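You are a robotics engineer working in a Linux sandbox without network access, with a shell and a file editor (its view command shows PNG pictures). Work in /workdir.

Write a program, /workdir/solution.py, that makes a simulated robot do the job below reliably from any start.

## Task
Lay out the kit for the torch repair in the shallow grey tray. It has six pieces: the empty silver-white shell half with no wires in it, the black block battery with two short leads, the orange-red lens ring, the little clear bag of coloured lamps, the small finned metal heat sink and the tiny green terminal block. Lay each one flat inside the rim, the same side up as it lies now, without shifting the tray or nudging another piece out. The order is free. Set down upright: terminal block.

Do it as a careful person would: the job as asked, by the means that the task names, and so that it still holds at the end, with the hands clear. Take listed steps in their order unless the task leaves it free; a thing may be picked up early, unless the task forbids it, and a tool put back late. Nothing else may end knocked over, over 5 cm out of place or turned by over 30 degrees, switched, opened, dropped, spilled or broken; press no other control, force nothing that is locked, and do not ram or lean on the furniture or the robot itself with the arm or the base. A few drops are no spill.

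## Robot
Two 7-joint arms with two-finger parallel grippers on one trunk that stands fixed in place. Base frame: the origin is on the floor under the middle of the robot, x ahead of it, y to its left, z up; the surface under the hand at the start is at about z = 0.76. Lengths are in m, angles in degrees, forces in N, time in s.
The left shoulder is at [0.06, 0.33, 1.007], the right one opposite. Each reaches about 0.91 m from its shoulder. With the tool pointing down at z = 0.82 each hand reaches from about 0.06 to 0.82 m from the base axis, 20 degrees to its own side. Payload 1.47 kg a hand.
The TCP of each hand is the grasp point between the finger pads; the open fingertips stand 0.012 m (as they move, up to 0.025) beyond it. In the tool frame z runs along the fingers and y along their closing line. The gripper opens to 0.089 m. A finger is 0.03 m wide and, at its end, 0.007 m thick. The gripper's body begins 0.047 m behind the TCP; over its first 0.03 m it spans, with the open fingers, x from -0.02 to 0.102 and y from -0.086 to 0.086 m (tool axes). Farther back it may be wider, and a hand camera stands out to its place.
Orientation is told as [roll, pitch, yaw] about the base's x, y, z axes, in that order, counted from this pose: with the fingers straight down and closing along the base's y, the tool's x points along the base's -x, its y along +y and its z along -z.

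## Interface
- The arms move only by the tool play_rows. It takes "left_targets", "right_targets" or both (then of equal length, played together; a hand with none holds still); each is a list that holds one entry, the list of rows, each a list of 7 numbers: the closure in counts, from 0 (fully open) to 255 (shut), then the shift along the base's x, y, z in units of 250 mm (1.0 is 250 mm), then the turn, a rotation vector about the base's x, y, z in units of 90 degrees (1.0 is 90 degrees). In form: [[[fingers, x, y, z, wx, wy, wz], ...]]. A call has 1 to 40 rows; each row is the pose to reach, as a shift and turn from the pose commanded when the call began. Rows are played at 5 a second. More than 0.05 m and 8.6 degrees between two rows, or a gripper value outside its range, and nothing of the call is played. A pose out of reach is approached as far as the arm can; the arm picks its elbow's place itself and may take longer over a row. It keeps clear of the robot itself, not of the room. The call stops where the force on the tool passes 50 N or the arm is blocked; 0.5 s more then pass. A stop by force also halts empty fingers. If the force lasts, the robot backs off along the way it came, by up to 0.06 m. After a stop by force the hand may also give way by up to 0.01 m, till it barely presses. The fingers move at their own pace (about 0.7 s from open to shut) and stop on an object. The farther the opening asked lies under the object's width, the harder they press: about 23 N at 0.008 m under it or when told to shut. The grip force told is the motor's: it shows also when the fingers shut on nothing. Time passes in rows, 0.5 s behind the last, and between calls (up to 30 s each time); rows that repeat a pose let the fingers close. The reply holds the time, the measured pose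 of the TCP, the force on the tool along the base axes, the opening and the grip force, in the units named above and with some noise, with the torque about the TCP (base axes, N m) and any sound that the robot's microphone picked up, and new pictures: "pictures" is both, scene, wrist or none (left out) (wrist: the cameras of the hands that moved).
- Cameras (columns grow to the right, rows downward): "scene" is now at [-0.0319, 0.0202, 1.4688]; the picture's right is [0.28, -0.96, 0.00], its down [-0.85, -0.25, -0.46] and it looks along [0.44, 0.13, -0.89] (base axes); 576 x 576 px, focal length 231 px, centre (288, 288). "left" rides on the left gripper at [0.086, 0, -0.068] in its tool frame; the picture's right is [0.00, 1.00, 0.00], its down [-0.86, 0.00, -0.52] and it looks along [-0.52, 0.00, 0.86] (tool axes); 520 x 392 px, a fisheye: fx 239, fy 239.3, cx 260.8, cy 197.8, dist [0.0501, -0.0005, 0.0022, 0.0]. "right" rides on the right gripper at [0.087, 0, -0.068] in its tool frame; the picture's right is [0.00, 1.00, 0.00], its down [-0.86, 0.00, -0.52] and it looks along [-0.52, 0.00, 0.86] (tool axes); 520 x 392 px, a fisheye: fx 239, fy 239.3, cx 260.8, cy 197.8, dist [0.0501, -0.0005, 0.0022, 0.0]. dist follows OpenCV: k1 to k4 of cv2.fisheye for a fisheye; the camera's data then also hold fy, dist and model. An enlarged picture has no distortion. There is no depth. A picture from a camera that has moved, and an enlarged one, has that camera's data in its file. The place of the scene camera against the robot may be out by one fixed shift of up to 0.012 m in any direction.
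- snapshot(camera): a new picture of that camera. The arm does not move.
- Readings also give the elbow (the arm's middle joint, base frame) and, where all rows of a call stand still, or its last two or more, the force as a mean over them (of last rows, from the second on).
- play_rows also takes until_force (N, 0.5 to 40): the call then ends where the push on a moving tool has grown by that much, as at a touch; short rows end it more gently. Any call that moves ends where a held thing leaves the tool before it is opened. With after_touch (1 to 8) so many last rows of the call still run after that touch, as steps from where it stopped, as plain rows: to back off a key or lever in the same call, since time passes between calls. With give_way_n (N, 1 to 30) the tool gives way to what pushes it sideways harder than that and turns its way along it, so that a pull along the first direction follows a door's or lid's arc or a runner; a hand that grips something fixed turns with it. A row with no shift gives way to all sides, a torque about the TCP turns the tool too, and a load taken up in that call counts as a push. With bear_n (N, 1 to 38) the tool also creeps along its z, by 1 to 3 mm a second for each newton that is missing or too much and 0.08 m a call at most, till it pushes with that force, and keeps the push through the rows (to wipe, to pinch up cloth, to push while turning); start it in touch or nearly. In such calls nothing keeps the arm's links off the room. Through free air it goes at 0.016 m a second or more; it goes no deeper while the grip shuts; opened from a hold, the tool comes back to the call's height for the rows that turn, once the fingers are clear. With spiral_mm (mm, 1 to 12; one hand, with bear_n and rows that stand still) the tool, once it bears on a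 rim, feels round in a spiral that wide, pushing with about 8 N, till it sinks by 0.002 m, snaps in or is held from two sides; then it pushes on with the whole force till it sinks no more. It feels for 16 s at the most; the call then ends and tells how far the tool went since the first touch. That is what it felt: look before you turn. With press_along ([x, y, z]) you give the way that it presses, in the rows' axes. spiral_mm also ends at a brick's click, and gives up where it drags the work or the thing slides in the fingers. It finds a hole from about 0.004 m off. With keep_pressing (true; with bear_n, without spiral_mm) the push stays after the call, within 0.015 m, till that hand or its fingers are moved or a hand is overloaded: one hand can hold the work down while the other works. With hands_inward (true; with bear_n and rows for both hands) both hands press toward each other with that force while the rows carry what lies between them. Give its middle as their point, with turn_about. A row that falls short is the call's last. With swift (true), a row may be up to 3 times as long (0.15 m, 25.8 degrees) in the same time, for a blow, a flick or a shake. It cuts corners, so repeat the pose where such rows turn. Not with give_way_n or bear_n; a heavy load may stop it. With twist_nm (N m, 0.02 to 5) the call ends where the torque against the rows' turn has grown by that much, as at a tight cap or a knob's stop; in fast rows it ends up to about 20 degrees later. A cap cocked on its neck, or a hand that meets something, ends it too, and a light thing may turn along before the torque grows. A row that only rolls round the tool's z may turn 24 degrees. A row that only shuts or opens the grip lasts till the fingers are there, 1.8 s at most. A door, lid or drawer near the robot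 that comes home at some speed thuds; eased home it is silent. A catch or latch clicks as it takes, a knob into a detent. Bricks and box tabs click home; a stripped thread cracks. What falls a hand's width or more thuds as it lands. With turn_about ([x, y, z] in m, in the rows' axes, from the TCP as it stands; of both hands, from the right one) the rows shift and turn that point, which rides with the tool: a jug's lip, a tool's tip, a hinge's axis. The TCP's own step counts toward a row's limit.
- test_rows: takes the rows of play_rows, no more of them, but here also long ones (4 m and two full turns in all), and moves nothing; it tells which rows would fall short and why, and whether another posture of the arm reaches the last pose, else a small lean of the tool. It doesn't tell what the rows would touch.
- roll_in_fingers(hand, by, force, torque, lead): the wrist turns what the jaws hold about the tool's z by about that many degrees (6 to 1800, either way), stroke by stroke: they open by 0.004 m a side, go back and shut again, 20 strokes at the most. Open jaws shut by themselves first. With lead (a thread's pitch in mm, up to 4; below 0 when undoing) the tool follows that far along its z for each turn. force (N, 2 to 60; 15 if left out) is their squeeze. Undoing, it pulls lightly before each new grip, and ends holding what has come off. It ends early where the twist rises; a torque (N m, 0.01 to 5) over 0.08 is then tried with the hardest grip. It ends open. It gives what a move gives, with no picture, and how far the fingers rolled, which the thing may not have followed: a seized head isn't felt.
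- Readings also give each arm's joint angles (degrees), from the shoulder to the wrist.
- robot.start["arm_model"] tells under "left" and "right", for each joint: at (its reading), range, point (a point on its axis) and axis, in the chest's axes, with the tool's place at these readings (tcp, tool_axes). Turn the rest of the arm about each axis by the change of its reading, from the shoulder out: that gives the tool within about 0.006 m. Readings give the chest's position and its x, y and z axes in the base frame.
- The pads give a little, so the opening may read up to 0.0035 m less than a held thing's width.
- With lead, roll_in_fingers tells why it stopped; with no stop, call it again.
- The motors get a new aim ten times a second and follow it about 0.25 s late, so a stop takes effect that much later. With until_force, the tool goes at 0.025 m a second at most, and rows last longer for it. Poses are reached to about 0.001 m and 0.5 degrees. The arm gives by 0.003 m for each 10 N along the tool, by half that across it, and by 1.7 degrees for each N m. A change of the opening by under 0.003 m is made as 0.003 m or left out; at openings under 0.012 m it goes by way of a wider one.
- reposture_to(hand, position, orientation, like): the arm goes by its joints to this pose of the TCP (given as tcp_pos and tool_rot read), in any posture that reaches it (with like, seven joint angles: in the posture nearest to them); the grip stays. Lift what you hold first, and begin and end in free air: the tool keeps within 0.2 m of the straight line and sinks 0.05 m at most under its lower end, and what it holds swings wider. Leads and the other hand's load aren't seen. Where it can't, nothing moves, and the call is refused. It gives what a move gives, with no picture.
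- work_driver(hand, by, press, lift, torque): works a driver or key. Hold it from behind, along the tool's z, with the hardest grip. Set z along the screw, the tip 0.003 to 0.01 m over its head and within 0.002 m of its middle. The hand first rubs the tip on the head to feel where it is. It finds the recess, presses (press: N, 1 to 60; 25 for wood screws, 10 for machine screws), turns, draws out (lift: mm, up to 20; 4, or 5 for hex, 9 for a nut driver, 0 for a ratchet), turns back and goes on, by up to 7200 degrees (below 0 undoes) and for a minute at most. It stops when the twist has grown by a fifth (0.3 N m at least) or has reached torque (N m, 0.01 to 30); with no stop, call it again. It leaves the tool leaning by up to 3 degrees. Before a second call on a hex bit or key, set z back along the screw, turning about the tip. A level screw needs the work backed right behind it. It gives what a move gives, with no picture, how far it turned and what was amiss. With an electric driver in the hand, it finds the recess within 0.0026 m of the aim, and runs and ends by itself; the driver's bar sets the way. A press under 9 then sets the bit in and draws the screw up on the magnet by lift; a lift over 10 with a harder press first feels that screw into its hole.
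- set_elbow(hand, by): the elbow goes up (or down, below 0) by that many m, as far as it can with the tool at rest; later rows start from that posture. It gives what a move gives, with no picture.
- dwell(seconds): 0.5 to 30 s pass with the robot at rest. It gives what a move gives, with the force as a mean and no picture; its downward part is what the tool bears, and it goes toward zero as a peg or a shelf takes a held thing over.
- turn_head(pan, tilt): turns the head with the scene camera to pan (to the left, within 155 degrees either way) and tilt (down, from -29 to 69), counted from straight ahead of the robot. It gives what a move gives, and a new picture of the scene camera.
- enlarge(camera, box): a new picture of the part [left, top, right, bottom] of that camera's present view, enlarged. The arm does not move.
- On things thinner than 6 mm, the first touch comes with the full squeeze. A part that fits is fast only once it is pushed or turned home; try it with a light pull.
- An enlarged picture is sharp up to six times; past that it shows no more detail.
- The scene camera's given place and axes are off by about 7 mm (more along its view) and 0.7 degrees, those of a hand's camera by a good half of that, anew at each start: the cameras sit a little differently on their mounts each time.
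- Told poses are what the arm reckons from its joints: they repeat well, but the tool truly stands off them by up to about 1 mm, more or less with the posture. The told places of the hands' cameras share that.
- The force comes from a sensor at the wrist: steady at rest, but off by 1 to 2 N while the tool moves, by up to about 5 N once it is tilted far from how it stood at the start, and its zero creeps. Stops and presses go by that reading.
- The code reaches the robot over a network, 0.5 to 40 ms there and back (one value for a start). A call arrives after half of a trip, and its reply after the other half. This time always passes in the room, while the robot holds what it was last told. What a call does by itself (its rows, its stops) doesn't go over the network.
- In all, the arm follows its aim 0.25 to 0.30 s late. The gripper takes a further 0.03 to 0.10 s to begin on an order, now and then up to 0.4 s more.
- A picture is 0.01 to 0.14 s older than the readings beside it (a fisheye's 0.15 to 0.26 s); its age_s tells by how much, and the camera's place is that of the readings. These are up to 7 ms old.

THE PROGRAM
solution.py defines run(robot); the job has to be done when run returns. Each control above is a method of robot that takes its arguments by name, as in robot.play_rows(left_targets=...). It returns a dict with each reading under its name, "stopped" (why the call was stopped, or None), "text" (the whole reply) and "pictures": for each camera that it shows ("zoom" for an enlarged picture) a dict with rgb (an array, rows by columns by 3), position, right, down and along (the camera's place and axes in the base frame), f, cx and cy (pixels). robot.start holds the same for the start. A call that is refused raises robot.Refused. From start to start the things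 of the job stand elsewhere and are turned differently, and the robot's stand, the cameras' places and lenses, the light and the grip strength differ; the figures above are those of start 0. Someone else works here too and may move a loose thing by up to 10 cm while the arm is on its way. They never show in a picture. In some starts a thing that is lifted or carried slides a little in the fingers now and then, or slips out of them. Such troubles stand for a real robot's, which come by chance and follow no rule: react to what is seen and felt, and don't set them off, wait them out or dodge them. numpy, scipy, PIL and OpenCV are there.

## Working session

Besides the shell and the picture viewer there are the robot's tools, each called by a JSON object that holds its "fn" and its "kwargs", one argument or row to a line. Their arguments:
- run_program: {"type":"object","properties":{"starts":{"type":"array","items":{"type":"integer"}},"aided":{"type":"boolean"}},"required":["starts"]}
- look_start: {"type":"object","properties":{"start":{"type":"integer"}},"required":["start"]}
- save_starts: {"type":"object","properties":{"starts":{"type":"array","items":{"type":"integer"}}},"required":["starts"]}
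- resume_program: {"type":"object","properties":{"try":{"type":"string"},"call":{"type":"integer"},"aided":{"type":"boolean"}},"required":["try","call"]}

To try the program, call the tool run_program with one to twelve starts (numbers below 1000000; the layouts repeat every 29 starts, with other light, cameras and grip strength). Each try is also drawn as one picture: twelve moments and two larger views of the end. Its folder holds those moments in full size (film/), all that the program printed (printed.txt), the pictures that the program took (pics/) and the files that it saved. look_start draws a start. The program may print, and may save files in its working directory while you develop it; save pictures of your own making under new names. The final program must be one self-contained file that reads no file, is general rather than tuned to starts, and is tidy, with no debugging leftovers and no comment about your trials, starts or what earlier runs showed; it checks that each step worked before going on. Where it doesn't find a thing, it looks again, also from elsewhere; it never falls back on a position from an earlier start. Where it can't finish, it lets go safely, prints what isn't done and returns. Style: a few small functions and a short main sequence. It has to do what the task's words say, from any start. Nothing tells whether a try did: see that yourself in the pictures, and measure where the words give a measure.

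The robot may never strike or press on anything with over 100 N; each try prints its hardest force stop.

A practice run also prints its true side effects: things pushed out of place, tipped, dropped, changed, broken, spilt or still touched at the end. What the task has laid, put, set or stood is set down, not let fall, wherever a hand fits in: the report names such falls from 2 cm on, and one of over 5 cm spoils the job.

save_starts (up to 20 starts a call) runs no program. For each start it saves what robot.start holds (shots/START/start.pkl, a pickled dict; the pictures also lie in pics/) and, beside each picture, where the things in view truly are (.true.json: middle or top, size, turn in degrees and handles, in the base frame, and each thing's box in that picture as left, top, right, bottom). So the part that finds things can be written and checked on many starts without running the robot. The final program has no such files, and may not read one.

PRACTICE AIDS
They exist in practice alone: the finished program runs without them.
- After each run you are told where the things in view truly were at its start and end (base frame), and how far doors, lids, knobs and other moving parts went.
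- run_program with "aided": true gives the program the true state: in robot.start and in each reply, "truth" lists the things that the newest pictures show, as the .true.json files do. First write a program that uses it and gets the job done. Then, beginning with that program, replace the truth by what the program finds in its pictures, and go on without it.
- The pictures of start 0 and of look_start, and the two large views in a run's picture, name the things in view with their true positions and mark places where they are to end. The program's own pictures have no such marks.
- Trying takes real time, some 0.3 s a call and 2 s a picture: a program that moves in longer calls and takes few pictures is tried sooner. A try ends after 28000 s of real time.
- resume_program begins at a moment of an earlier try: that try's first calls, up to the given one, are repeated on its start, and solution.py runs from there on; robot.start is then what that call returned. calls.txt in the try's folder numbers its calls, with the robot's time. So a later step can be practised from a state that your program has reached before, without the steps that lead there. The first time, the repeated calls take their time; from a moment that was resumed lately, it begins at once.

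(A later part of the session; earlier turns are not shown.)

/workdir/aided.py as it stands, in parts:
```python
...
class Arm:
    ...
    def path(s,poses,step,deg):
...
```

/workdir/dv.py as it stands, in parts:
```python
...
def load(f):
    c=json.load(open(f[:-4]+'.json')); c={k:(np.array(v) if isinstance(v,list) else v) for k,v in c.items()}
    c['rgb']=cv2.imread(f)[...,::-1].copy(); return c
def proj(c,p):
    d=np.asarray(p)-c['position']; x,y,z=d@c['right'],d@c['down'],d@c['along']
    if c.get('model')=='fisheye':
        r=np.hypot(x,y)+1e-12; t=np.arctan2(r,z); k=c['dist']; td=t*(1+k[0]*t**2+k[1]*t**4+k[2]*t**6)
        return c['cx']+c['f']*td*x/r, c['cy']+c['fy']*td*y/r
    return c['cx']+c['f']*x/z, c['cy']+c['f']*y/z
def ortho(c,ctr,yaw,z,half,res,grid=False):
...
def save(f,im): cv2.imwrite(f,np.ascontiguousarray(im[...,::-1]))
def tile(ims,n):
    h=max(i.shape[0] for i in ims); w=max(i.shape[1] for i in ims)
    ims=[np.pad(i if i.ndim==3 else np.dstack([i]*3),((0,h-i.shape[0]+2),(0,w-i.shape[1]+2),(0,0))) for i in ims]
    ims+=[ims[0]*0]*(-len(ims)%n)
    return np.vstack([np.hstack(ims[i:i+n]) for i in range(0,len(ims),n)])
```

```bash
cd /workdir && for s in 2 13; do grep -v '^-$' runs/009_start$s/printed.txt | awk '/^terminal block/{f=1} f' | cut -c1-260 | head -24; echo; done
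```

```text
terminal block
  TRUTH terminal block [0.283, -0.39, 0.766] 159.0 0 [0.76, 0.773] in tray [-0.1324 -0.422 ] tray [0.363, 0.045, 0.772] 7.0
    right hover [   0.283    -0.39      0.8334 -201.        0.    ] err [-0.0007  0.0005  0.0009  0.2    -0.2   ] w 0.0886 0.0 [0.2, 0.1, -0.1] [-151.4, 54.4, 127.7, 170.3, -47.4, 60.8, 40.5] el 1.204 121.0  []
    right near:terminal block [   0.283    -0.39      0.8064 -201.        0.    ] err [ 0.001  -0.0005 -0.0003  0.      0.2   ] w 0.0245 0.0 [0.1, 0.2, -0.2] [-128.6, 99.7, 102.2, 167.9, -80.3, 102.0, 60.2] el 0.969 123.3  []
    right down [   0.283    -0.39      0.7824 -201.       -0.    ] err [ 0.0013 -0.0007  0.023   0.      0.2   ] w 0.0245 0.0 [0.1, 0.1, 0.0] [-128.7, 99.7, 101.9, 167.9, -80.6, 101.9, 60.2] el 0.9677 124.1  []
    right back [   0.283    -0.39      0.8064 -201.        0.    ] err [-0.0007  0.0006  0.0004  0.      0.2   ] w 0.0245 0.1 [0.1, 0.2, -0.1] [-128.9, 99.7, 102.4, 168.2, -80.1, 102.0, 60.3] el 0.9691 124.8  []
    right shut:terminal block [   0.2823   -0.3894    0.8068 -201.        0.2   ] err [0.0002 0.     0.0001 0.     0.    ] w 0.0029 0.2 [0.1, 0.1, 0.0] [-128.3, 101.6, 102.2, 168.1, -80.6, 103.8, 60.6] el 0.9591 125.5  []
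  TRUTH terminal block [0.283, -0.39, 0.766] 159.0 0 [0.76, 0.773] in tray [-0.1324 -0.422 ] tray [0.363, 0.045, 0.764] 7.0
    right lift:terminal block [   0.283   -0.39     0.821 -201.       0.   ] err [ 0.     -0.0003  0.0004  0.      0.1   ] w 0.0029 0.1 [0.0, 0.2, -0.1] [-128.2, 98.3, 106.5, 167.1, -75.6, 101.4, 60.2] el 0.979 126.5  []
  TRUTH terminal block [0.283, -0.39, 0.766] 159.0 0 [0.76, 0.773] in tray [-0.1324 -0.422 ] tray [0.363, 0.045, 0.764] 7.0
    right carry [   0.4228    0.0665    0.821  -263.        0.    ] err [ 0.0006 -0.0003  0.0005 -0.3    -0.1   ] w 0.0029 0.1 [0.5, -0.1, 0.3] [-14.9, 75.8, 89.1, 105.5, -76.3, 85.4, 173.1] el 1.078 132.9  []
  TRUTH terminal block [0.283, -0.39, 0.766] 159.0 0 [0.76, 0.773] in tray [-0.1324 -0.422 ] tray [0.363, 0.045, 0.772] 7.0
    right set [   0.4228    0.0665    0.785  -263.        0.    ] err [-0.0008  0.0003  0.0041  0.1     0.    ] w 0.0029 0.0 [-0.1, 0.0, 0.3] [-14.6, 77.8, 85.9, 106.6, -79.6, 82.8, 173.8] el 1.0652 135.6 stopped in row 10 (right hand): the force on the tool c
    right open [   0.422     0.0668    0.7891 -262.9       0.    ] err [0.     0.0001 0.0004 0.     0.    ] w 0.0115 0.1 [0.0, -0.4, 2.7] [-14.6, 77.8, 86.0, 106.5, -79.6, 82.8, 173.7] el 1.0652 137.1  []
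    right up [   0.422     0.0669    0.8245 -262.9       0.    ] err [-0.0007  0.0007 -0.0004  0.      0.    ] w 0.0115 0.1 [0.0, 0.1, 0.3] [-14.7, 74.9, 88.8, 105.5, -75.4, 84.9, 172.8] el 1.0818 138.2  []
    right up [   0.4213    0.0676    0.8441 -262.9       0.    ] err [ 0.0006 -0.0002 -0.0005  0.     -0.1   ] w 0.0886 0.1 [-0.1, 0.2, -0.1] [-14.9, 74.1, 91.1, 105.1, -74.5, 86.8, 172.8] el 1.088 139.4  []
  TRUTH terminal block [0.283, -0.39, 0.766] 159.0 0 [0.76, 0.773] in tray [-0.1293 -0.4214] tray [0.36, 0.044, 0.772] 7.0
    right tray [   0.36     0.044    0.95  -262.9      0.   ] err [-0.0004 -0.      0.0002  0.     -0.1   ] w 0.0889 0.0 [-0.1, 0.4, -0.1] [-22.5, 60.5, 102.1, 111.9, -58.6, 89.1, 175.3] el 1.161 140.8  []
    right rise [   0.3596    0.044     0.9502 -262.9      -0.1   ] err [ 0.0001  0.0007 -0.0002  0.1     0.    ] w 0.0889 0.1 [0.0, 0.3, 0.2] [-22.7, 58.8, 101.1, 111.6, -56.7, 87.8, 174.2] el 1.168 141.6  []
   park right [   0.2998   -0.6004    1.0494 -150.2      -0.1   ] [-44.8, -22.9, -2.9, 125.8, -1.3, 77.2, -77.0] 147.2 None
  TRUTH upper torch shell [0.323, 0.072, 0.775] -172.0 0 [0.764, 0.787] in tray [-0.0333  0.0323] tray [0.36, 0.044, 0.764] 7.0
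  TRUTH lens ring [0.313, 0.007, 0.769] -18.0 0 [0.764, 0.775] in tray [-0.0512 -0.031 ] tray [0.36, 0.044, 0.764] 7.0
  TRUTH small parts bag [0.424, 0.02, 0.77] -173.0 0 [0.764, 0.776] in tray [ 0.0606 -0.0316] tray [0.36, 0.044, 0.764] 7.0
  TRUTH torch battery [0.383, 0.009, 0.774] -83.0 0 [0.764, 0.784] in tray [ 0.0186 -0.0375] tray [0.36, 0.044, 0.764] 7.0

terminal block
  TRUTH terminal block [0.228, -0.224, 0.766] 117.0 0 [0.76, 0.773] in tray [-0.1417 -0.3256] tray [0.403, 0.085, 0.772] -6.0
    right rise [  0.4692   0.1257   0.95   -96.3      0.1   ] err [-0.0003  0.0001 -0.0002  0.1    -0.1   ] w 0.0888 0.1 [0.6, 0.0, 0.1] [19.2, 34.7, 40.6, 80.1, -22.9, 73.4, -22.5] el 1.2249 108.9  []
   park right [   0.3017   -0.5998    1.0503 -150.       -0.3   ] [-45.3, -22.8, -2.2, 125.5, -1.2, 77.2, -77.1] 111.7 None
   test left hand would fall short: row 9, 10, 11, 12 (row 9: the arm would meet the other arm; short by 0.025 m and 1.0 degrees; another posture of the arm reaches the last pose)
   test left hand would fall short: row 9, 10, 11, 12 (row 9: the arm would meet the other arm; short by 0.025 m and 1.0 degrees; another posture of the arm reaches the last pose)
    right hover [  0.228   -0.224    0.8334 -63.       0.    ] err [-0.0009 -0.0007  0.0003  0.2     0.5   ] w 0.0888 0.1 [0.4, -0.1, 0.4] [12.8, -54.0, 26.7, 178.2, 26.6, 56.0, -103.7] el 1.2172 115.6  []
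    right near:terminal block [  0.228   -0.224    0.8064 -63.       0.    ] err [ 0.0004  0.0001 -0.0007 -0.2    -0.3   ] w 0.0236 0.0 [0.3, -0.4, 0.4] [17.8, -45.7, 24.5, 181.1, 24.6, 44.4, -99.4] el 1.2459 117.2  []
    right down [  0.228   -0.224    0.7824 -63.       0.    ] err [-0.0006  0.0009  0.0177 -0.2    -0.1   ] w 0.0236 0.0 [0.4, -0.4, 0.4] [17.1, -43.5, 25.9, 181.0, 26.3, 42.6, -100.2] el 1.2519 119.2  []
    right back [  0.228   -0.224    0.8011 -63.       0.    ] err [-0.0004  0.      0.0001 -0.2    -0.1   ] w 0.0236 0.1 [0.2, -0.5, 0.3] [17.0, -44.1, 25.6, 181.0, 26.0, 43.2, -100.4] el 1.2501 119.9  []
    right shut:terminal block [  0.2276  -0.224    0.8012 -63.2     -0.1   ] err [0. 0. 0. 0. 0.] w 0.0016 0.1 [0.4, -0.5, 0.3] [17.0, -44.0, 25.7, 181.0, 26.0, 43.2, -100.4] el 1.2508 121.2  []
  TRUTH terminal block [0.228, -0.224, 0.766] 117.0 0 [0.76, 0.773] in tray [-0.1417 -0.3256] tray [0.403, 0.085, 0.772] -6.0
    right lift:terminal block [  0.228  -0.224   0.821 -63.      0.   ] err [ 0.0003 -0.0003  0.0004  0.4    -0.1   ] w 0.0016 0.1 [0.6, -0.2, 0.3] [15.6, -50.3, 25.2, 179.5, 24.9, 50.7, -101.4] el 1.2309 122.2  []
  TRUTH terminal block [0.228, -0.224, 0.766] 117.0 0 [0.76, 0.773] in tray [-0.1417 -0.3256] tray [0.403, 0.085, 0.772] -6.0
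    right carry [  0.4661   0.0924   0.821  -96.       0.    ] err [ 0.0003  0.0001 -0.0005 -0.1     0.1   ] w 0.0016 0.1 [0.7, 0.1, 0.4] [19.0, 36.2, 32.4, 97.8, -23.2, 52.8, -23.3] el 1.217 125.5  []
  TRUTH terminal block [0.228, -0.224, 0.766] 117.0 0 [0.76, 0.773] in tray [-0.1417 -0.3256] tray [0.403, 0.085, 0.772] -6.0
    right set [  0.4661   0.0924   0.785  -96.       0.    ] err [-0.0002 -0.0006  0.0034  0.1     0.3   ] w 0.0016 0.1 [0.2, -0.4, 0.6] [20.0, 39.1, 30.8, 98.8, -25.1, 48.9, -22.2] el 1.2061 128.1 stopped in row 9 (right hand): the force on the tool changed b
    right open [  0.4659   0.0918   0.7884 -95.9      0.3   ] err [0.     0.0001 0.0005 0.     0.    ] w 0.0103 0.0 [0.3, -0.2, 1.3] [20.0, 39.0, 30.8, 98.8, -25.1, 49.0, -22.2] el 1.2061 129.2  []
    right up [  0.4659   0.0919   0.8239 -95.9      0.3   ] err [-0.0002  0.0001 -0.0005 -0.1     0.    ] w 0.0103 0.0 [0.4, -0.1, 0.1] [19.0, 35.6, 32.4, 98.2, -22.8, 52.7, -23.5] el 1.219 130.3  []
    right up [  0.4657   0.092    0.8434 -96.       0.3   ] err [-0.0002  0.0003 -0.0001  0.1    -0.5   ] w 0.0888 0.1 [0.5, -0.1, 0.3] [18.9, 34.1, 33.0, 96.9, -21.9, 55.6, -24.1] el 1.2249 131.6  []
  TRUTH terminal block [0.228, -0.224, 0.766] 117.0 0 [0.76, 0.773] in tray [-0.1457 -0.326 ] tray [0.407, 0.085, 0.772] -6.0
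    right tray [  0.407   0.085   0.95  -95.9     0.   ] err [-0.0002 -0.0008 -0.0008 -0.1     0.2   ] w 0.0888 0.0 [0.9, -0.4, -0.5] [15.4, 17.5, 39.1, 102.1, -12.0, 64.5, -25.6] el 1.2738 133.0  []
    right rise [  0.4068   0.0842   0.95   -96.       0.2   ] err [0.0001 0.0003 0.0012 0.     0.    ] w 0.0888 0.1 [0.2, -0.2, 0.3] [15.4, 17.6, 39.1, 101.7, -12.0, 64.8, -25.6] el 1.2738 133.8  []
   park right [   0.301    -0.5999    1.0498 -149.9       0.1   ] [-45.1, -22.8, -2.7, 125.6, -1.0, 77.2, -77.4] 136.5 None
```

```bash
cd /workdir && cat > ds.py <<'E'
import glob,pickle,os,numpy as np
from dv import load
def entries(run):
    log=pickle.load(open(run+'/log.pkl','rb'))
    fs=sorted(glob.glob(run+'/pics/*.png')); groups={}
    for f in fs: groups.setdefault(os.path.basename(f)[:3],[]).append(f)
    gs=[groups[k] for k in sorted(groups)]
    out=[]
    for e,g in zip(log,gs):
        for f in g: out.append(dict(e,file=f,cam=os.path.basename(f)[4:-4],run=run))
    return out
RUNS=[r for r in sorted(glob.glob('runs/00[789]_*')) if os.path.exists(r+'/log.pkl')]
E
python -c "
from ds import *
for r in RUNS:
    es=entries(r); print(r,len(es),end='; ')
es=entries('runs/009_start1')
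print([(e['tag'][:12],e['cam']) for e in es[:30]])
print(list(es[20]['truth'].keys()))
"
cat > t1.py <<'E'
from ds import *; from dv import *
ims=[]
for r in ['runs/009_start1','runs/009_start5','runs/009_start8','runs/009_start12']:
    es=entries(r)
    for n in ['upper torch shell','lens ring','small parts bag','torch battery','used heat sink','terminal block']:
        e=[e for e in es if e['tag']=='pre:'+n and e['cam']=='zoom'][0]
        ims.append(cv2.resize(load(e['file'])['rgb'],(300,300),interpolation=cv2.INTER_AREA))
save('v/a.png',tile(ims,6))
E
python t1.py
```

```text
runs/007_start0 74; runs/008_start1 17; runs/008_start10 75; runs/008_start11 43; runs/008_start12 17; runs/008_start2 17; runs/008_start3 97; runs/008_start4 84; runs/008_start5 69; runs/008_start6 75; runs/008_start7 84; runs/008_start8 17; runs/008_start9 75; runs/009_start1 79; runs/009_start11 79; runs/009_start12 88; runs/009_start13 75; runs/009_start14 75; runs/009_start2 75; runs/009_start5 75; runs/009_start8 75; [('start', 'left'), ('start', 'right'), ('start', 'scene'), ('survey', 'scene'), ('survey', 'zoom'), ('survey', 'zoom'), ('survey', 'zoom'), ('survey', 'zoom'), ('survey', 'zoom'), ('survey', 'zoom'), ('survey', 'zoom'), ('survey', 'zoom'), ('survey', 'zoom'), ('survey', 'zoom'), ('survey', 'zoom'), ('pre:upper to', 'left'), ('pre:upper to', 'zoom'), ('near:upper t', 'left'), ('near:upper t', 'zoom'), ('lift:upper t', 'left'), ('held:upper t', 'left'), ('held:upper t', 'zoom'), ('post:upper t', 'left'), ('post:upper t', 'zoom'), ('pre:lens rin', 'left'), ('pre:lens rin', 'zoom'), ('near:lens ri', 'left'), ('near:lens ri', 'zoom'), ('lift:lens ri', 'left'), ('held:lens ri', 'left')]
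['lens ring', 'parts tray', 'upper torch shell', 'torch battery', 'small parts bag', 'used heat sink', 'terminal block', 'amplifier', 'phone', 'torch tail cap', 'amplifier power plug', 'block battery', 'stylus', 'circuit board', 'red probe', 'glass fuse', 'black probe', 'torch reflector', 'pocket torch', 'screw jar lid', 'screw jar', 'cell tester', 'torch switch board']
```

View /workdir/v/a.png

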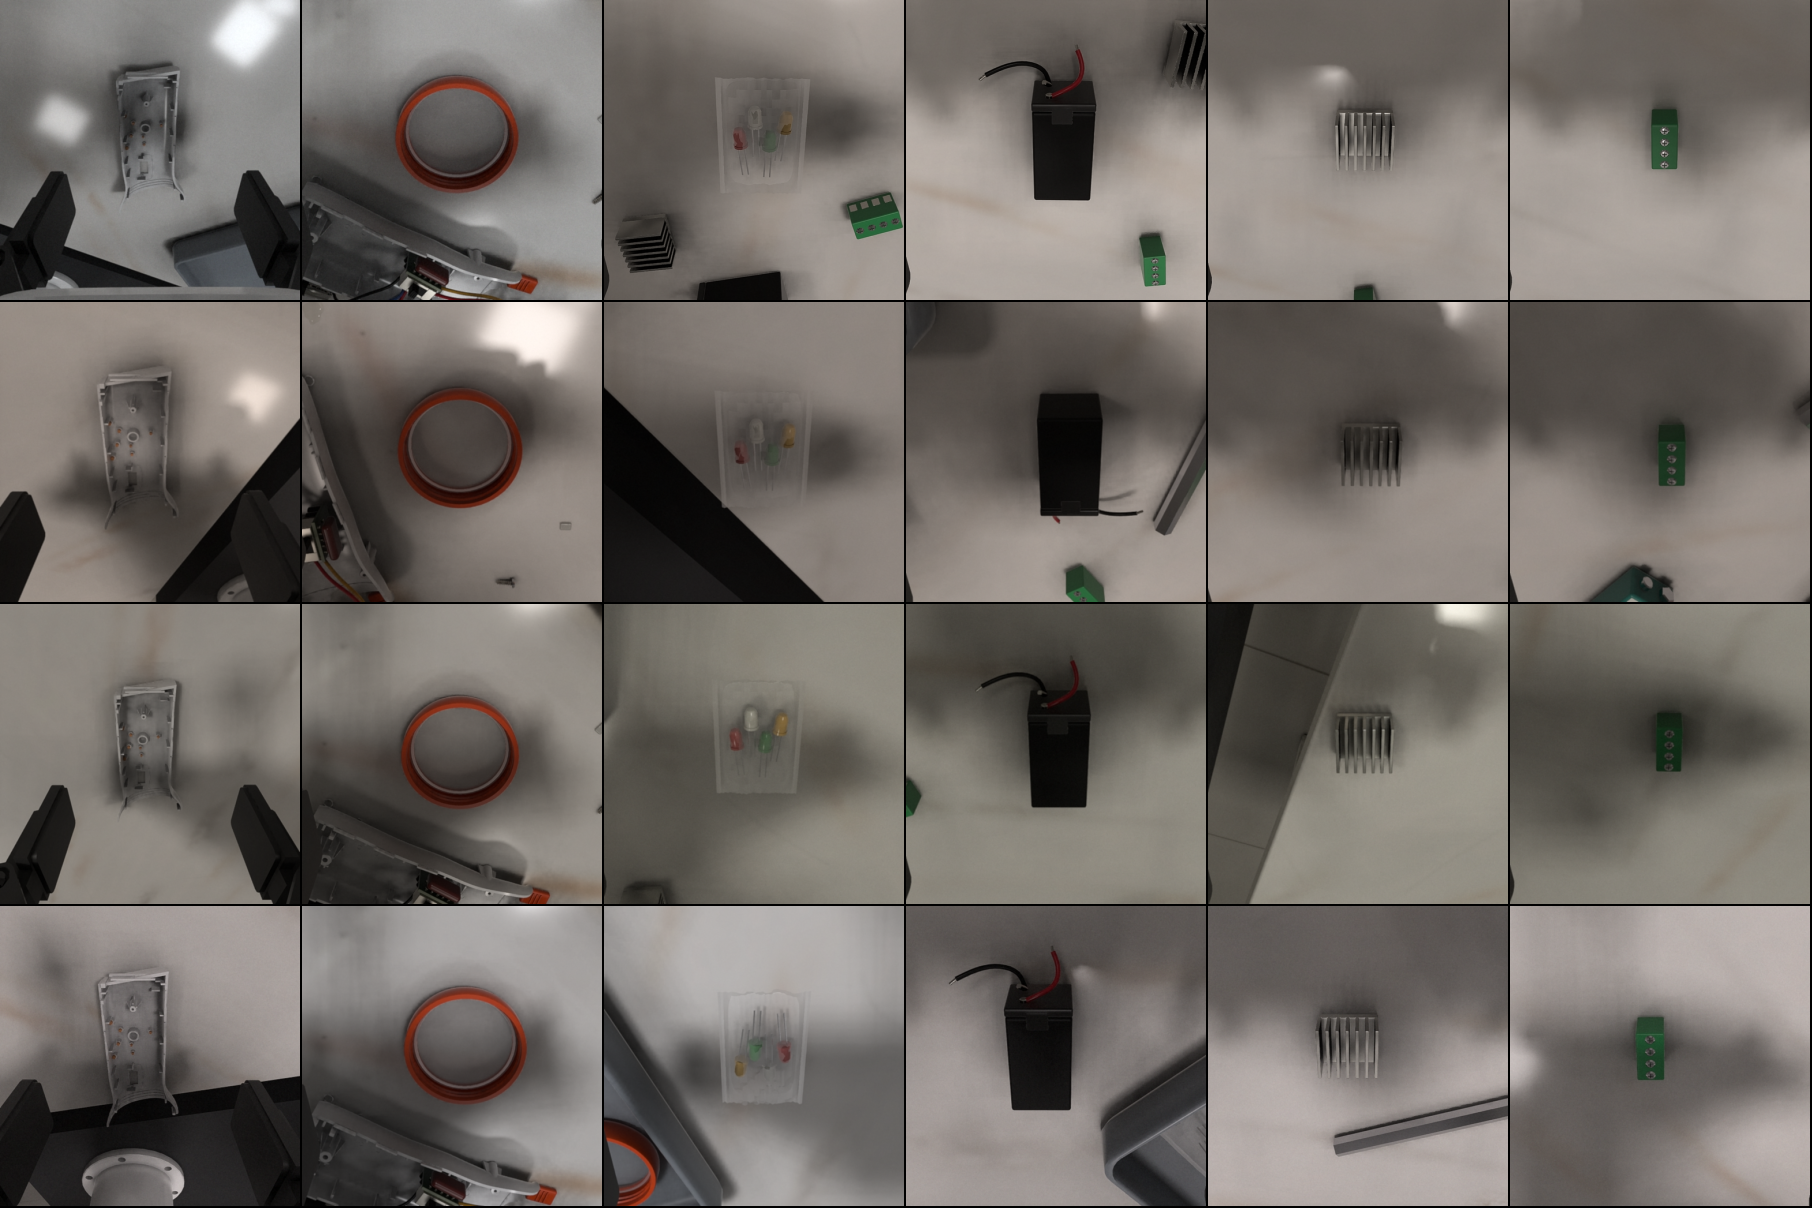

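```bash
cd /workdir && cat > t2.py <<'E'
from ds import *; from dv import *; import sys
def mosaic(cs,z=0.765,res=0.0006):
    xs=np.arange(0.92,0.17,-res); ys=np.arange(0.7,-0.55,-res); X,Y=np.meshgrid(xs,ys,indexing='ij')
    P=np.stack([X,Y,np.full_like(X,z)],-1); out=np.zeros(X.shape+(3,),'u1'); best=np.full(X.shape,-1e9)
    for c in cs:
        u,v=proj(c,P); h,w=c['rgb'].shape[:2]; m=np.minimum(np.minimum(u,w-u),np.minimum(v,h-v))
        if c['f']<400: m=np.where(m>0,0.01,-1)
        im=cv2.remap(c['rgb'],(u-.5).astype('f4'),(v-.5).astype('f4'),cv2.INTER_LINEAR); k=(m>best)&(m>0); out[k]=im[k]; best[k]=m[k]
    return out
if __name__=='__main__':
    es=entries(sys.argv[1]); cs=[load(e['file']) for e in es if e['tag']=='survey']
    save('v/a.png',mosaic(cs,res=0.0007))
E
python t2.py runs/009_start5
```

```text
(no output)
```

View /workdir/v/a.png

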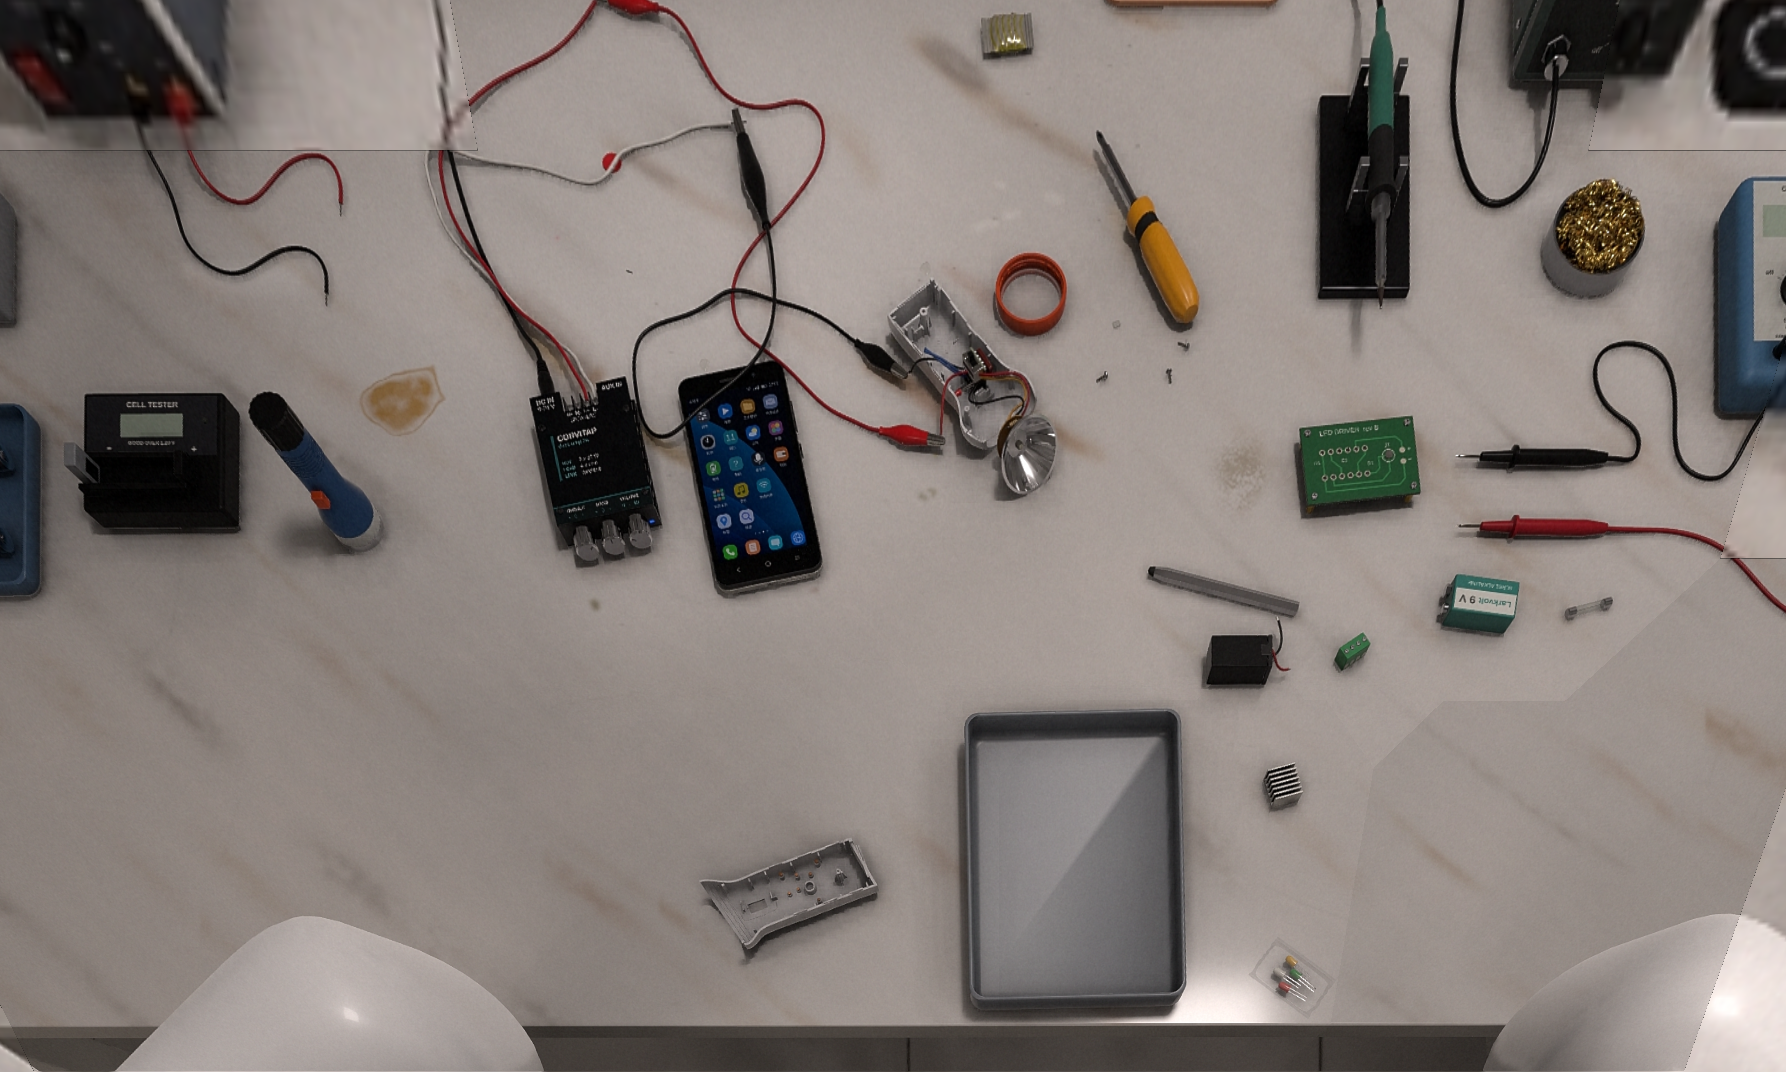

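```bash
cd /workdir && cat > t3.py <<'E'
from ds import *; from dv import *
from scipy.spatial.transform import Rotation as Rot
def tip(w): return 0.0255-0.055+np.sqrt(0.055**2-((w-0.017)/2)**2)
ims=[]
for r,tag in [('runs/009_start1','pre:used heat sink'),('runs/009_start5','pre:lens ring'),('runs/009_start13','lift:terminal block'),('runs/009_start2','held:terminal block')]:
    es=entries(r)
    e=[e for e in es if e['tag']==tag and e['cam']!='zoom'][0]
    c=load(e['file']); a=e['arms'][e['cam']]; w=a['width']
    R=Rot.from_euler('xyz',a['tool_rot'],degrees=True).as_matrix()@np.diag([-1,1,-1.])
    im=cv2.resize(np.clip(c['rgb']*1.6,0,255).astype('u1'),None,fx=1.7,fy=1.7,interpolation=cv2.INTER_CUBIC)
    for s in(1,-1):
        for x in(.015,-.015):
            for y in (0,.007):
                u,v=proj(c,np.array(a['tcp_pos'])+R@[x,s*(w/2+y),tip(w)]); cv2.circle(im,(int(u*1.7),int(v*1.7)),2,(255,0,0),-1)
    ims.append(im)
save('v/a.png',tile(ims,2))
E
python t3.py
```

```text
(no output)
```

View /workdir/v/a.png

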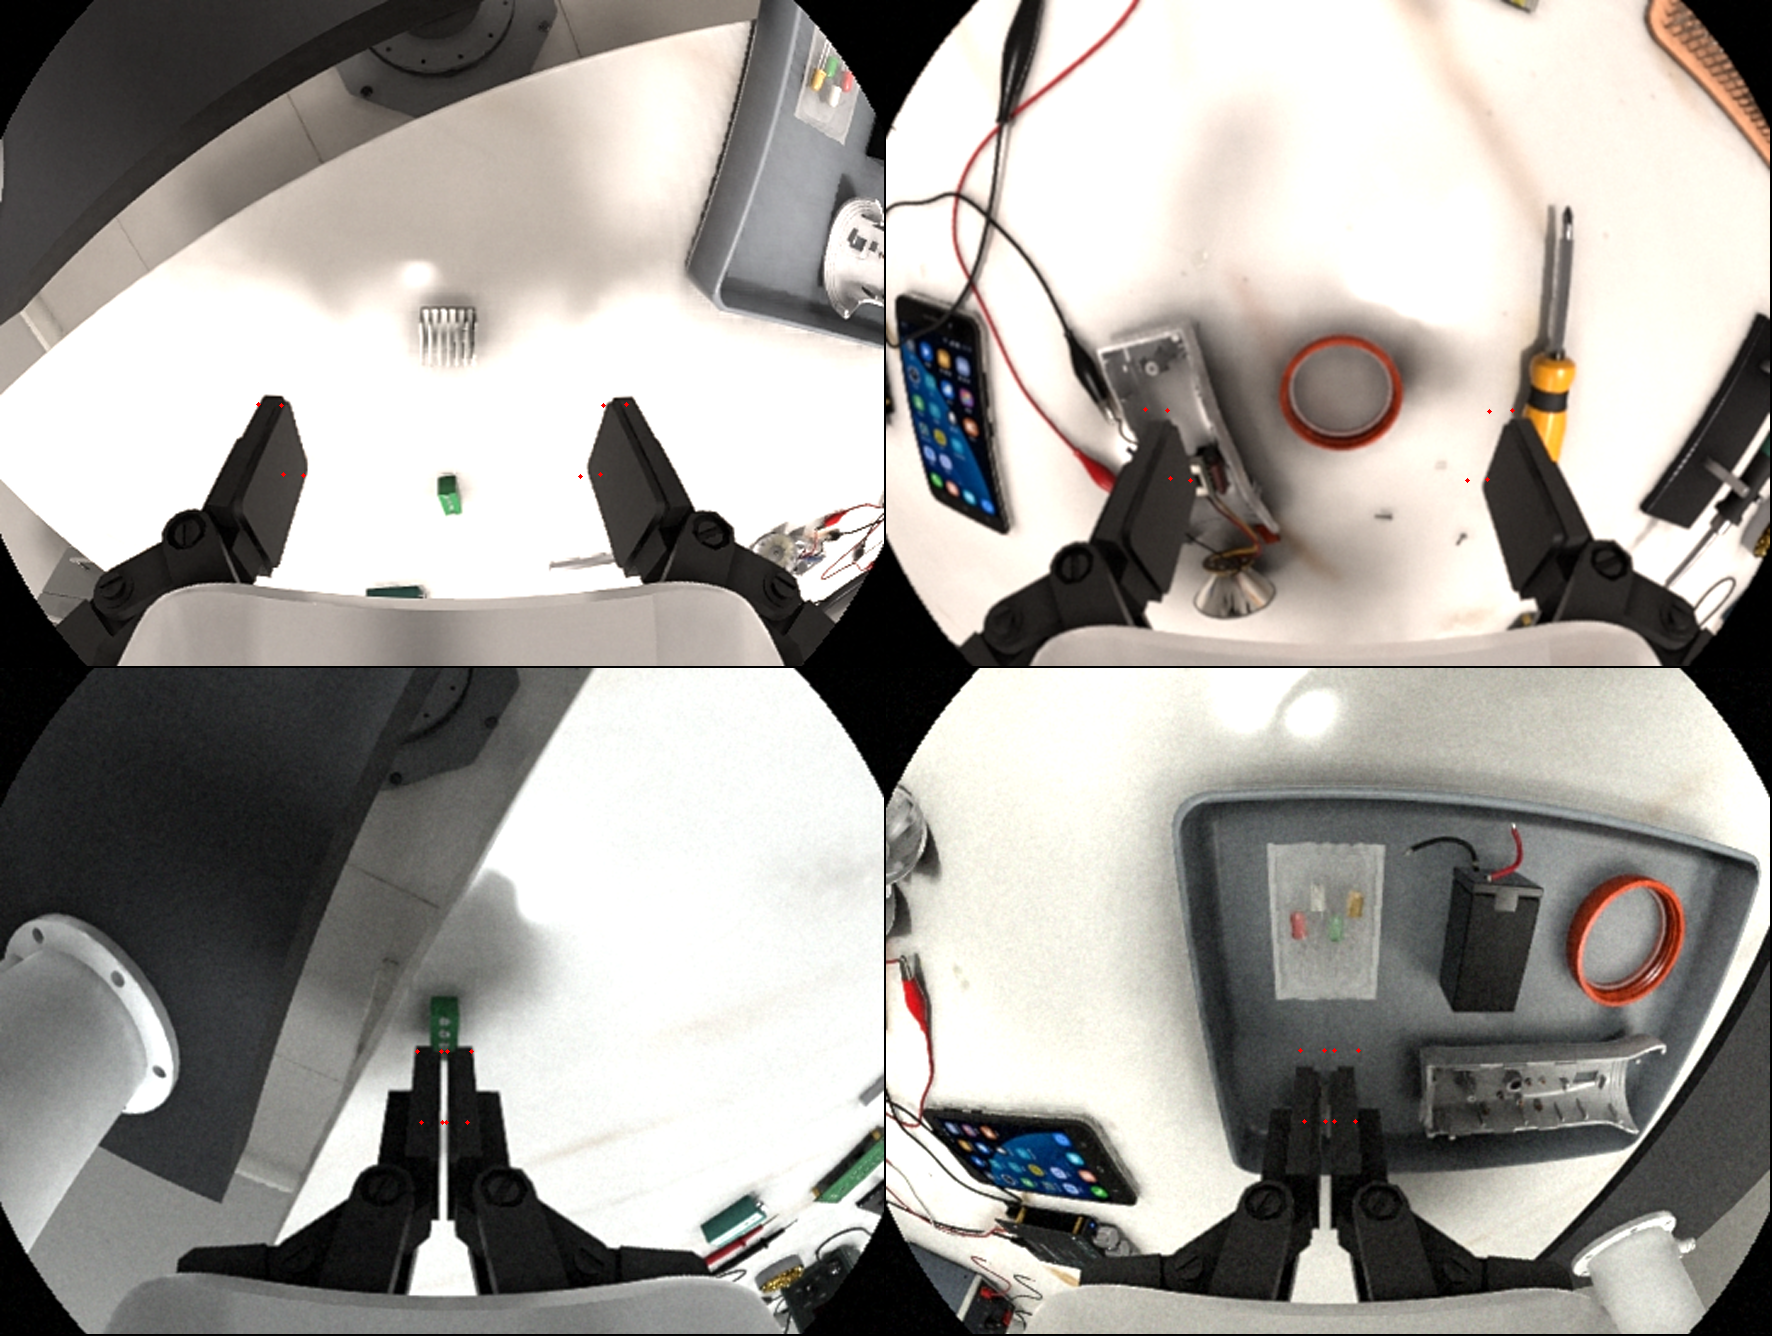

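```bash
cd /workdir && cat > t4.py <<'E'
from ds import *
for r in RUNS:
    es=entries(r); last=None; out=[]; sl=[]
    for e in es:
        t=e['truth'].get('parts tray')
        if not t: continue
        p=(t['centre'][0],t['centre'][1],t['yaw'])
        if last and p!=last: out.append((e['tag'][:14],round(1000*(p[0]-last[0])),round(1000*(p[1]-last[1])),p[2]-last[2]))
        last=p
        if e['tag'].startswith('held:') and e['cam']!='zoom':
            n=e['tag'][5:]; a=e['arms'][e['cam']]; t=e['truth'][n]
            w=a['width']; tp=0.0255-0.055+np.sqrt(0.055**2-((w-0.017)/2)**2)
            d=t['foot_top_z'][0]-(a['tcp_pos'][2]-tp)
            if d>-.03 and (d<-.0025 or t['tilt']>2): sl.append((n[-7:],round(d*1000,1),t['tilt']))
    if len(es)>20: print(r[5:],out,sl)
E
python t4.py; python - <<'E'
import pickle,numpy as np,json,glob
s=pickle.load(open('/workdir/shots/0/start.pkl','rb'))
for j in s['arm_model']['left']['joints'] if 'joints' in s['arm_model']['left'] else [s['arm_model']['left']]: print(j)
from ds import *
es=entries('runs/009_start1')
for e in es[15:17]:
    c=load(e['file']); print({k:v for k,v in c.items() if k in('f','cx','cy','fy','age_s')},c['rgb'].shape)
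E
grep -n "enlarge" /workdir/runs/009_start1/calls.txt | sed -n 12,13p | cut -c1-200
```

```text
007_start0 [('post:lens ring', 0, -1, 0.0)] []
008_start10 [] [('ns ring', np.float64(-6.0), 1)]
008_start11 [('post:upper tor', 1, 0, 0.0)] [('ns ring', np.float64(-5.7), 0)]
008_start3 [('post:upper tor', -1, 1, 0.0)] [('ns ring', np.float64(-3.4), 1)]
008_start4 [('post:lens ring', 1, -1, 0.0), ('post:small par', 0, 1, 0.0), ('post:used heat', 0, 1, 0.0)] []
008_start5 [('post:upper tor', 0, 1, 0.0), ('post:small par', 1, -1, 0.0)] [('ns ring', np.float64(-3.9), 0)]
008_start6 [('post:upper tor', 0, -2, 0.0), ('post:used heat', 1, 1, 0.0)] [('ns ring', np.float64(-3.8), 0)]
008_start7 [('post:used heat', 1, 0, 0.0)] []
008_start9 [('post:upper tor', -1, -1, 0.0)] [('ns ring', np.float64(-3.3), 0)]
009_start1 [('post:upper tor', 1, 0, 0.0)] [('ns ring', np.float64(-4.3), 0)]
009_start11 [('post:upper tor', 1, 0, 0.0)] [('ns ring', np.float64(-6.2), 0)]
009_start12 [('post:upper tor', 1, 0, 0.0)] [('ns ring', np.float64(-7.1), 1)]
009_start13 [('post:upper tor', 0, 1, 0.0), ('post:terminal ', 4, 0, 0.0)] [('h shell', np.float64(-6.4), 3), ('ns ring', np.float64(-3.2), 0)]
009_start14 [('post:upper tor', 1, 0, 0.0)] [('ns ring', np.float64(-2.8), 0)]
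009_start2 [('post:upper tor', 0, 1, 0.0), ('post:terminal ', -3, -1, 0.0)] [('ns ring', np.float64(-3.9), 0)]
009_start5 [] [('ns ring', np.float64(-4.8), 0), ('battery', np.float64(-8.5), 0)]
009_start8 [('post:upper tor', 0, 0, -1.0)] [('ns ring', np.float64(-4.4), 0)]
{'at': [38.67, -16.25, -14.86, 127.14, -4.54, 68.63, -154.06], 'range': [[-175.0, 175.0], [-116.0, 118.0], [-175.0, 175.0], [-3.0, 181.0], [-175.0, 175.0], [-95.0, 178.0], [-175.0, 175.0]], 'point': [[0.06, 0.33, 0.0], [0.06, 0.33, 0.0], [-0.004, 0.3812, 0.2813], [0.0424, 0.3613, 0.2955], [0.3571, 0.2146, 0.2428], [0.3571, 0.2146, 0.2428], [0.4255, 0.1814, 0.1458]], 'axis': [[0.0, 0.0, -1.0], [0.6248, 0.7808, 0.0], [0.2185, -0.1749, -0.96], [0.4116, 0.9085, -0.0718], [-0.8372, 0.4081, 0.364], [0.4388, 0.8986, 0.0019], [-0.0012, -0.0016, 1.0]], 'slides': [False, False, False, False, False, False, False], 'tcp': [0.4257, 0.1816, -0.004], 'tool_axes': [[-1.0, 0.0016, -0.0012], [0.0016, 1.0, 0.0016], [0.0012, 0.0016, -1.0]]}
{'f': 239.0, 'cx': 260.8, 'cy': 197.8, 'fy': 239.3, 'age_s': 0.159} (392, 520, 3)
{'f': 388.9, 'cx': 266.6, 'cy': 233.1, 'age_s': 0.179} (520, 520, 3)
20:20 12.9 s enlarge
23:23 13.8 s enlarge
```

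```bash
cd /workdir && cat > cal.py <<'E'
import numpy as np, cv2
from scipy.spatial.transform import Rotation as Rot
from ds import *; from dv import *
def tip(w): return 0.0255-0.055+np.sqrt(0.055**2-((w-0.017)/2)**2)
def edges(w,HW=.015,TH=.007,dz=0):
    h,t=w/2,tip(w)+dz; P=[];N=[]
    for s in(1,-1):
        for a,b,n in (((HW,h+.0015,t),(HW,h+TH-.0015,t),(0,0,1)),((HW-.003,h,t),(-HW+.003,h,t),(0,-1,0)),((-HW,h,t-.004),(-HW,h,t-.025),(0,-1,0)),((HW,h+TH,t-.003),(HW,h+TH,t-.009),(0,1,0))):
            P.append(np.linspace(a,b,8)*[1,s,1]); N.append(np.tile(n,(8,1))*[1,s,1])
    return np.vstack(P),np.vstack(N)
def calibrate(c,lum,a,**k):
    R=Rot.from_euler('xyz',a['tool_rot'],degrees=True).as_matrix()@np.diag([-1,1,-1.])
    P,N=edges(a['width'],**k); P=P@R.T+a['tcp_pos']; N=N@R.T*.0007
    ax=np.array([c['right'],c['down'],c['along']]); best=np.zeros(3)
    for step,n in((.001,11),(.0002,7)):
        g=best+np.stack(np.meshgrid(*[np.arange(-n,n+1)*step]*3),-1).reshape(-1,3)
        def at(Q):
            u,v=proj(c,Q[None]-(g@ax)[:,None]); return cv2.remap(lum,(u-.5).astype('f4'),(v-.5).astype('f4'),cv2.INTER_LINEAR)
        s=(at(P+N)-at(P-N)).mean(1); best=g[s.argmax()]
    return best,s.max()
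def shifts(run,n=2,**k):
    es=entries(run); out={}
    for h in('left','right'):
        L=[e for e in es if e['cam']==h and e['arms'].get(h,{}).get('width',0)>.088][:n]
        lum=np.max([cv2.cvtColor(load(e['file'])['rgb'],cv2.COLOR_RGB2GRAY) for e in L],0).astype('f4')
        lum=np.minimum(lum/np.percentile(lum,75),1).astype('f4')
        out[h]=calibrate(load(L[0]['file']),lum,L[0]['arms'][h],**k)
    return out
if __name__=='__main__':
    import time
    for r in RUNS:
        if len(entries(r))<20: continue
        t=time.time(); a=shifts(r,1); b=shifts(r,4)
        print(r[5:],*[f"{np.round(x[h][0]*1000,1)} {x[h][1]:.2f}" for h in a for x in(a,b)],sep=' | ')
E
python cal.py
```

```text
007_start0 | [-1.8  5.2  2.6] 0.49 | [-1.8  5.4  2.6] 0.62 | [-1.8 -1.4  2. ] 0.45 | [-1.8 -1.4  2.2] 0.44
008_start10 | [ 0.2 -0.2 -0.8] 0.52 | [ 0.2 -0.2 -0.8] 0.59 | [-4.6 -3.2  5.4] 0.50 | [-4.6 -3.2  5.2] 0.68
008_start11 | [2.6 2.6 0.2] 0.69 | [2.6 2.6 0.2] 0.69 | [-1.  -5.  -0.4] 0.46 | [-1.  -4.8 -0.4] 0.49
008_start3 | [-1.8 -6.   1.4] 0.53 | [-1.8 -5.8  1.6] 0.52 | [ 1.   0.4 -0.4] 0.60 | [ 1.   0.4 -0.4] 0.64
008_start4 | [ 4.  -3.8  4.4] 0.62 | [ 4.  -3.6  4.4] 0.64 | [ 1.  -1.6 -2.8] 0.48 | [ 1.  -1.6 -2.8] 0.57
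008_start5 | [ 4.4 -3.6 12.4] 0.55 | [ 4.4 -3.6 12.4] 0.57 | [-3.6 -2.8  3.2] 0.48 | [-3.6 -2.8  3.2] 0.50
008_start6 | [-2.2  0.4  1. ] 0.59 | [-2.2  0.4  0.8] 0.58 | [ 2.2 -2.4  5.4] 0.50 | [ 2.2 -2.4  5.2] 0.59
008_start7 | [-1.6 -3.4 -1.6] 0.53 | [-1.6 -3.4 -1.6] 0.55 | [ 0.2 -0.8  0. ] 0.39 | [ 0.2 -0.6 -0.2] 0.55
008_start9 | [ 0.4  1.  -0.6] 0.60 | [ 0.4  1.2 -0.8] 0.64 | [-0.8  1.   6.6] 0.54 | [-0.8  0.8  6.8] 0.61
009_start1 | [-0.4  1.8 -6.6] 0.56 | [-0.4  1.8 -6.6] 0.57 | [-1.4  2.2 -0.4] 0.61 | [-1.4  2.2 -0.4] 0.64
009_start11 | [2.6 2.6 0.2] 0.69 | [2.6 2.6 0. ] 0.70 | [-1.  -5.  -0.4] 0.46 | [-1.  -4.8 -0.4] 0.62
009_start12 | [-3.6 -0.8 -3.2] 0.47 | [-3.8 -0.8 -3.4] 0.54 | [5.  2.2 8.6] 0.60 | [4.8 2.2 8. ] 0.67
009_start13 | [ 1.8 -0.2  4.6] 0.50 | [ 1.8 -0.2  4.6] 0.46 | [-0.4  2.6  5.6] 0.54 | [-0.4  2.6  5.6] 0.63
009_start14 | [-1.8  1.2  8. ] 0.55 | [-1.8  1.4  8. ] 0.55 | [-0.2 -2.  -3. ] 0.57 | [-0.2 -2.  -3.2] 0.65
009_start2 | [1.8 1.6 1. ] 0.52 | [1.8 1.8 0.8] 0.56 | [ 1.6 -5.4 -1.6] 0.47 | [ 1.8 -5.2 -1.4] 0.61
009_start5 | [ 4.4 -3.6 12.4] 0.55 | [ 4.4 -3.6 12.4] 0.55 | [-3.6 -2.8  3.2] 0.48 | [-3.6 -2.8  3.2] 0.50
009_start8 | [-2.4 -4.2 -7.8] 0.57 | [-2.4 -4.2 -8.2] 0.62 | [-0.6  0.8 -2.4] 0.40 | [-0.6  1.2 -3.2] 0.44
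```

```bash
cd /workdir && sed -i 's/for step,n in((.001,11),(.0002,7)):/for step,n in((.001,16),(.0002,7)):/' cal.py && cat > mk.py <<'E'
import pickle
from cal import *
S={r:shifts(r,4) for r in RUNS if len(entries(r))>20}
pickle.dump(S,open('shifts.pkl','wb'))
E
python mk.py; cat >> ds.py <<'E'
def hand_pics(run):
    S=pickle.load(open('shifts.pkl','rb'))[run]; side=None
    for e in entries(run):
        if e['cam'] in S: side=e['cam']
        elif e['cam']=='scene': side=None
        if side: yield dict(e,side=side,shift=S[side][0])
def cload(e):
    c=load(e['file']); c['position']=c['position']+e['shift']@np.array([c['right'],c['down'],c['along']]); return c
FULLRUNS=[r for r in RUNS if len(entries(r))>20]
E
cat > t5.py <<'E'
from ds import *; from dv import *
ims=[]
for n,zs,half,res in [('small parts bag',[.766,.769],.035,.00016),('torch battery',[.78],.035,.00016),('used heat sink',[.773],.0175,.00008),('terminal block',[.773],.0175,.00008),('lens ring',[.771],.035,.00016),('lens ring',[.760],.035,.00016),('torch battery',[.77],.035,.00016)]:
  for z in zs:
    acc=[]
    for r in FULLRUNS:
        for e in hand_pics(r):
            if e['tag']=='pre:'+n and e['cam']=='zoom':
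                t=e['truth'][n]; o=ortho(cload(e),t['centre'],t['yaw'],z,half,res).astype('f4'); acc.append(o/np.median(o[o.sum(-1)>0],0)*170)
    im=np.clip(np.median(acc,0),0,255).astype('u1'); m=im.shape[0]//2
    for k in np.arange(-.03,.031,.005):
        for l in np.arange(-.03,.031,.005): cv2.circle(im,(int(round(m+k/res)),int(round(m+l/res))),2 if abs(k)<1e-6 or abs(l)<1e-6 else 1,(0,255,255),-1)
    ims.append(im)
save('v/a.png',tile(ims,4))
E
python t5.py
```

```text
Traceback (most recent call last):
  File "/workdir/mk.py", line 3, in <module>
    S={r:shifts(r,4) for r in RUNS if len(entries(r))>20}
         ~~~~~~^^^^^
  File "/workdir/cal.py", line 27, in shifts
    out[h]=calibrate(load(L[0]['file']),lum,L[0]['arms'][h],**k)
           ~~~~~~~~~^^^^^^^^^^^^^^^^^^^^^^^^^^^^^^^^^^^^^^^^^^^^
  File "/workdir/cal.py", line 19, in calibrate
    s=(at(P+N)-at(P-N)).mean(1); best=g[s.argmax()]
       ~~^^^^^
  File "/workdir/cal.py", line 18, in at
    u,v=proj(c,Q[None]-(g@ax)[:,None]); return cv2.remap(lum,(u-.5).astype('f4'),(v-.5).astype('f4'),cv2.INTER_LINEAR)
                                               ~~~~~~~~~^^^^^^^^^^^^^^^^^^^^^^^^^^^^^^^^^^^^^^^^^^^^^^^^^^^^^^^^^^^^^^
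cv2.error: OpenCV(4.12.0) /io/opencv/modules/imgproc/src/imgwarp.cpp:1713: error: (-215:Assertion failed) dst.cols < SHRT_MAX && dst.rows < SHRT_MAX && src.cols < SHRT_MAX && src.rows < SHRT_MAX in function 'remap'

Traceback (most recent call last):
  File "/workdir/t5.py", line 7, in <module>
    for e in hand_pics(r):
             ~~~~~~~~~^^^
  File "/workdir/ds.py", line 14, in hand_pics
    S=pickle.load(open('shifts.pkl','rb'))[run]; side=None
                  ~~~~^^^^^^^^^^^^^^^^^^^
FileNotFoundError: [Errno 2] No such file or directory: 'shifts.pkl'
```

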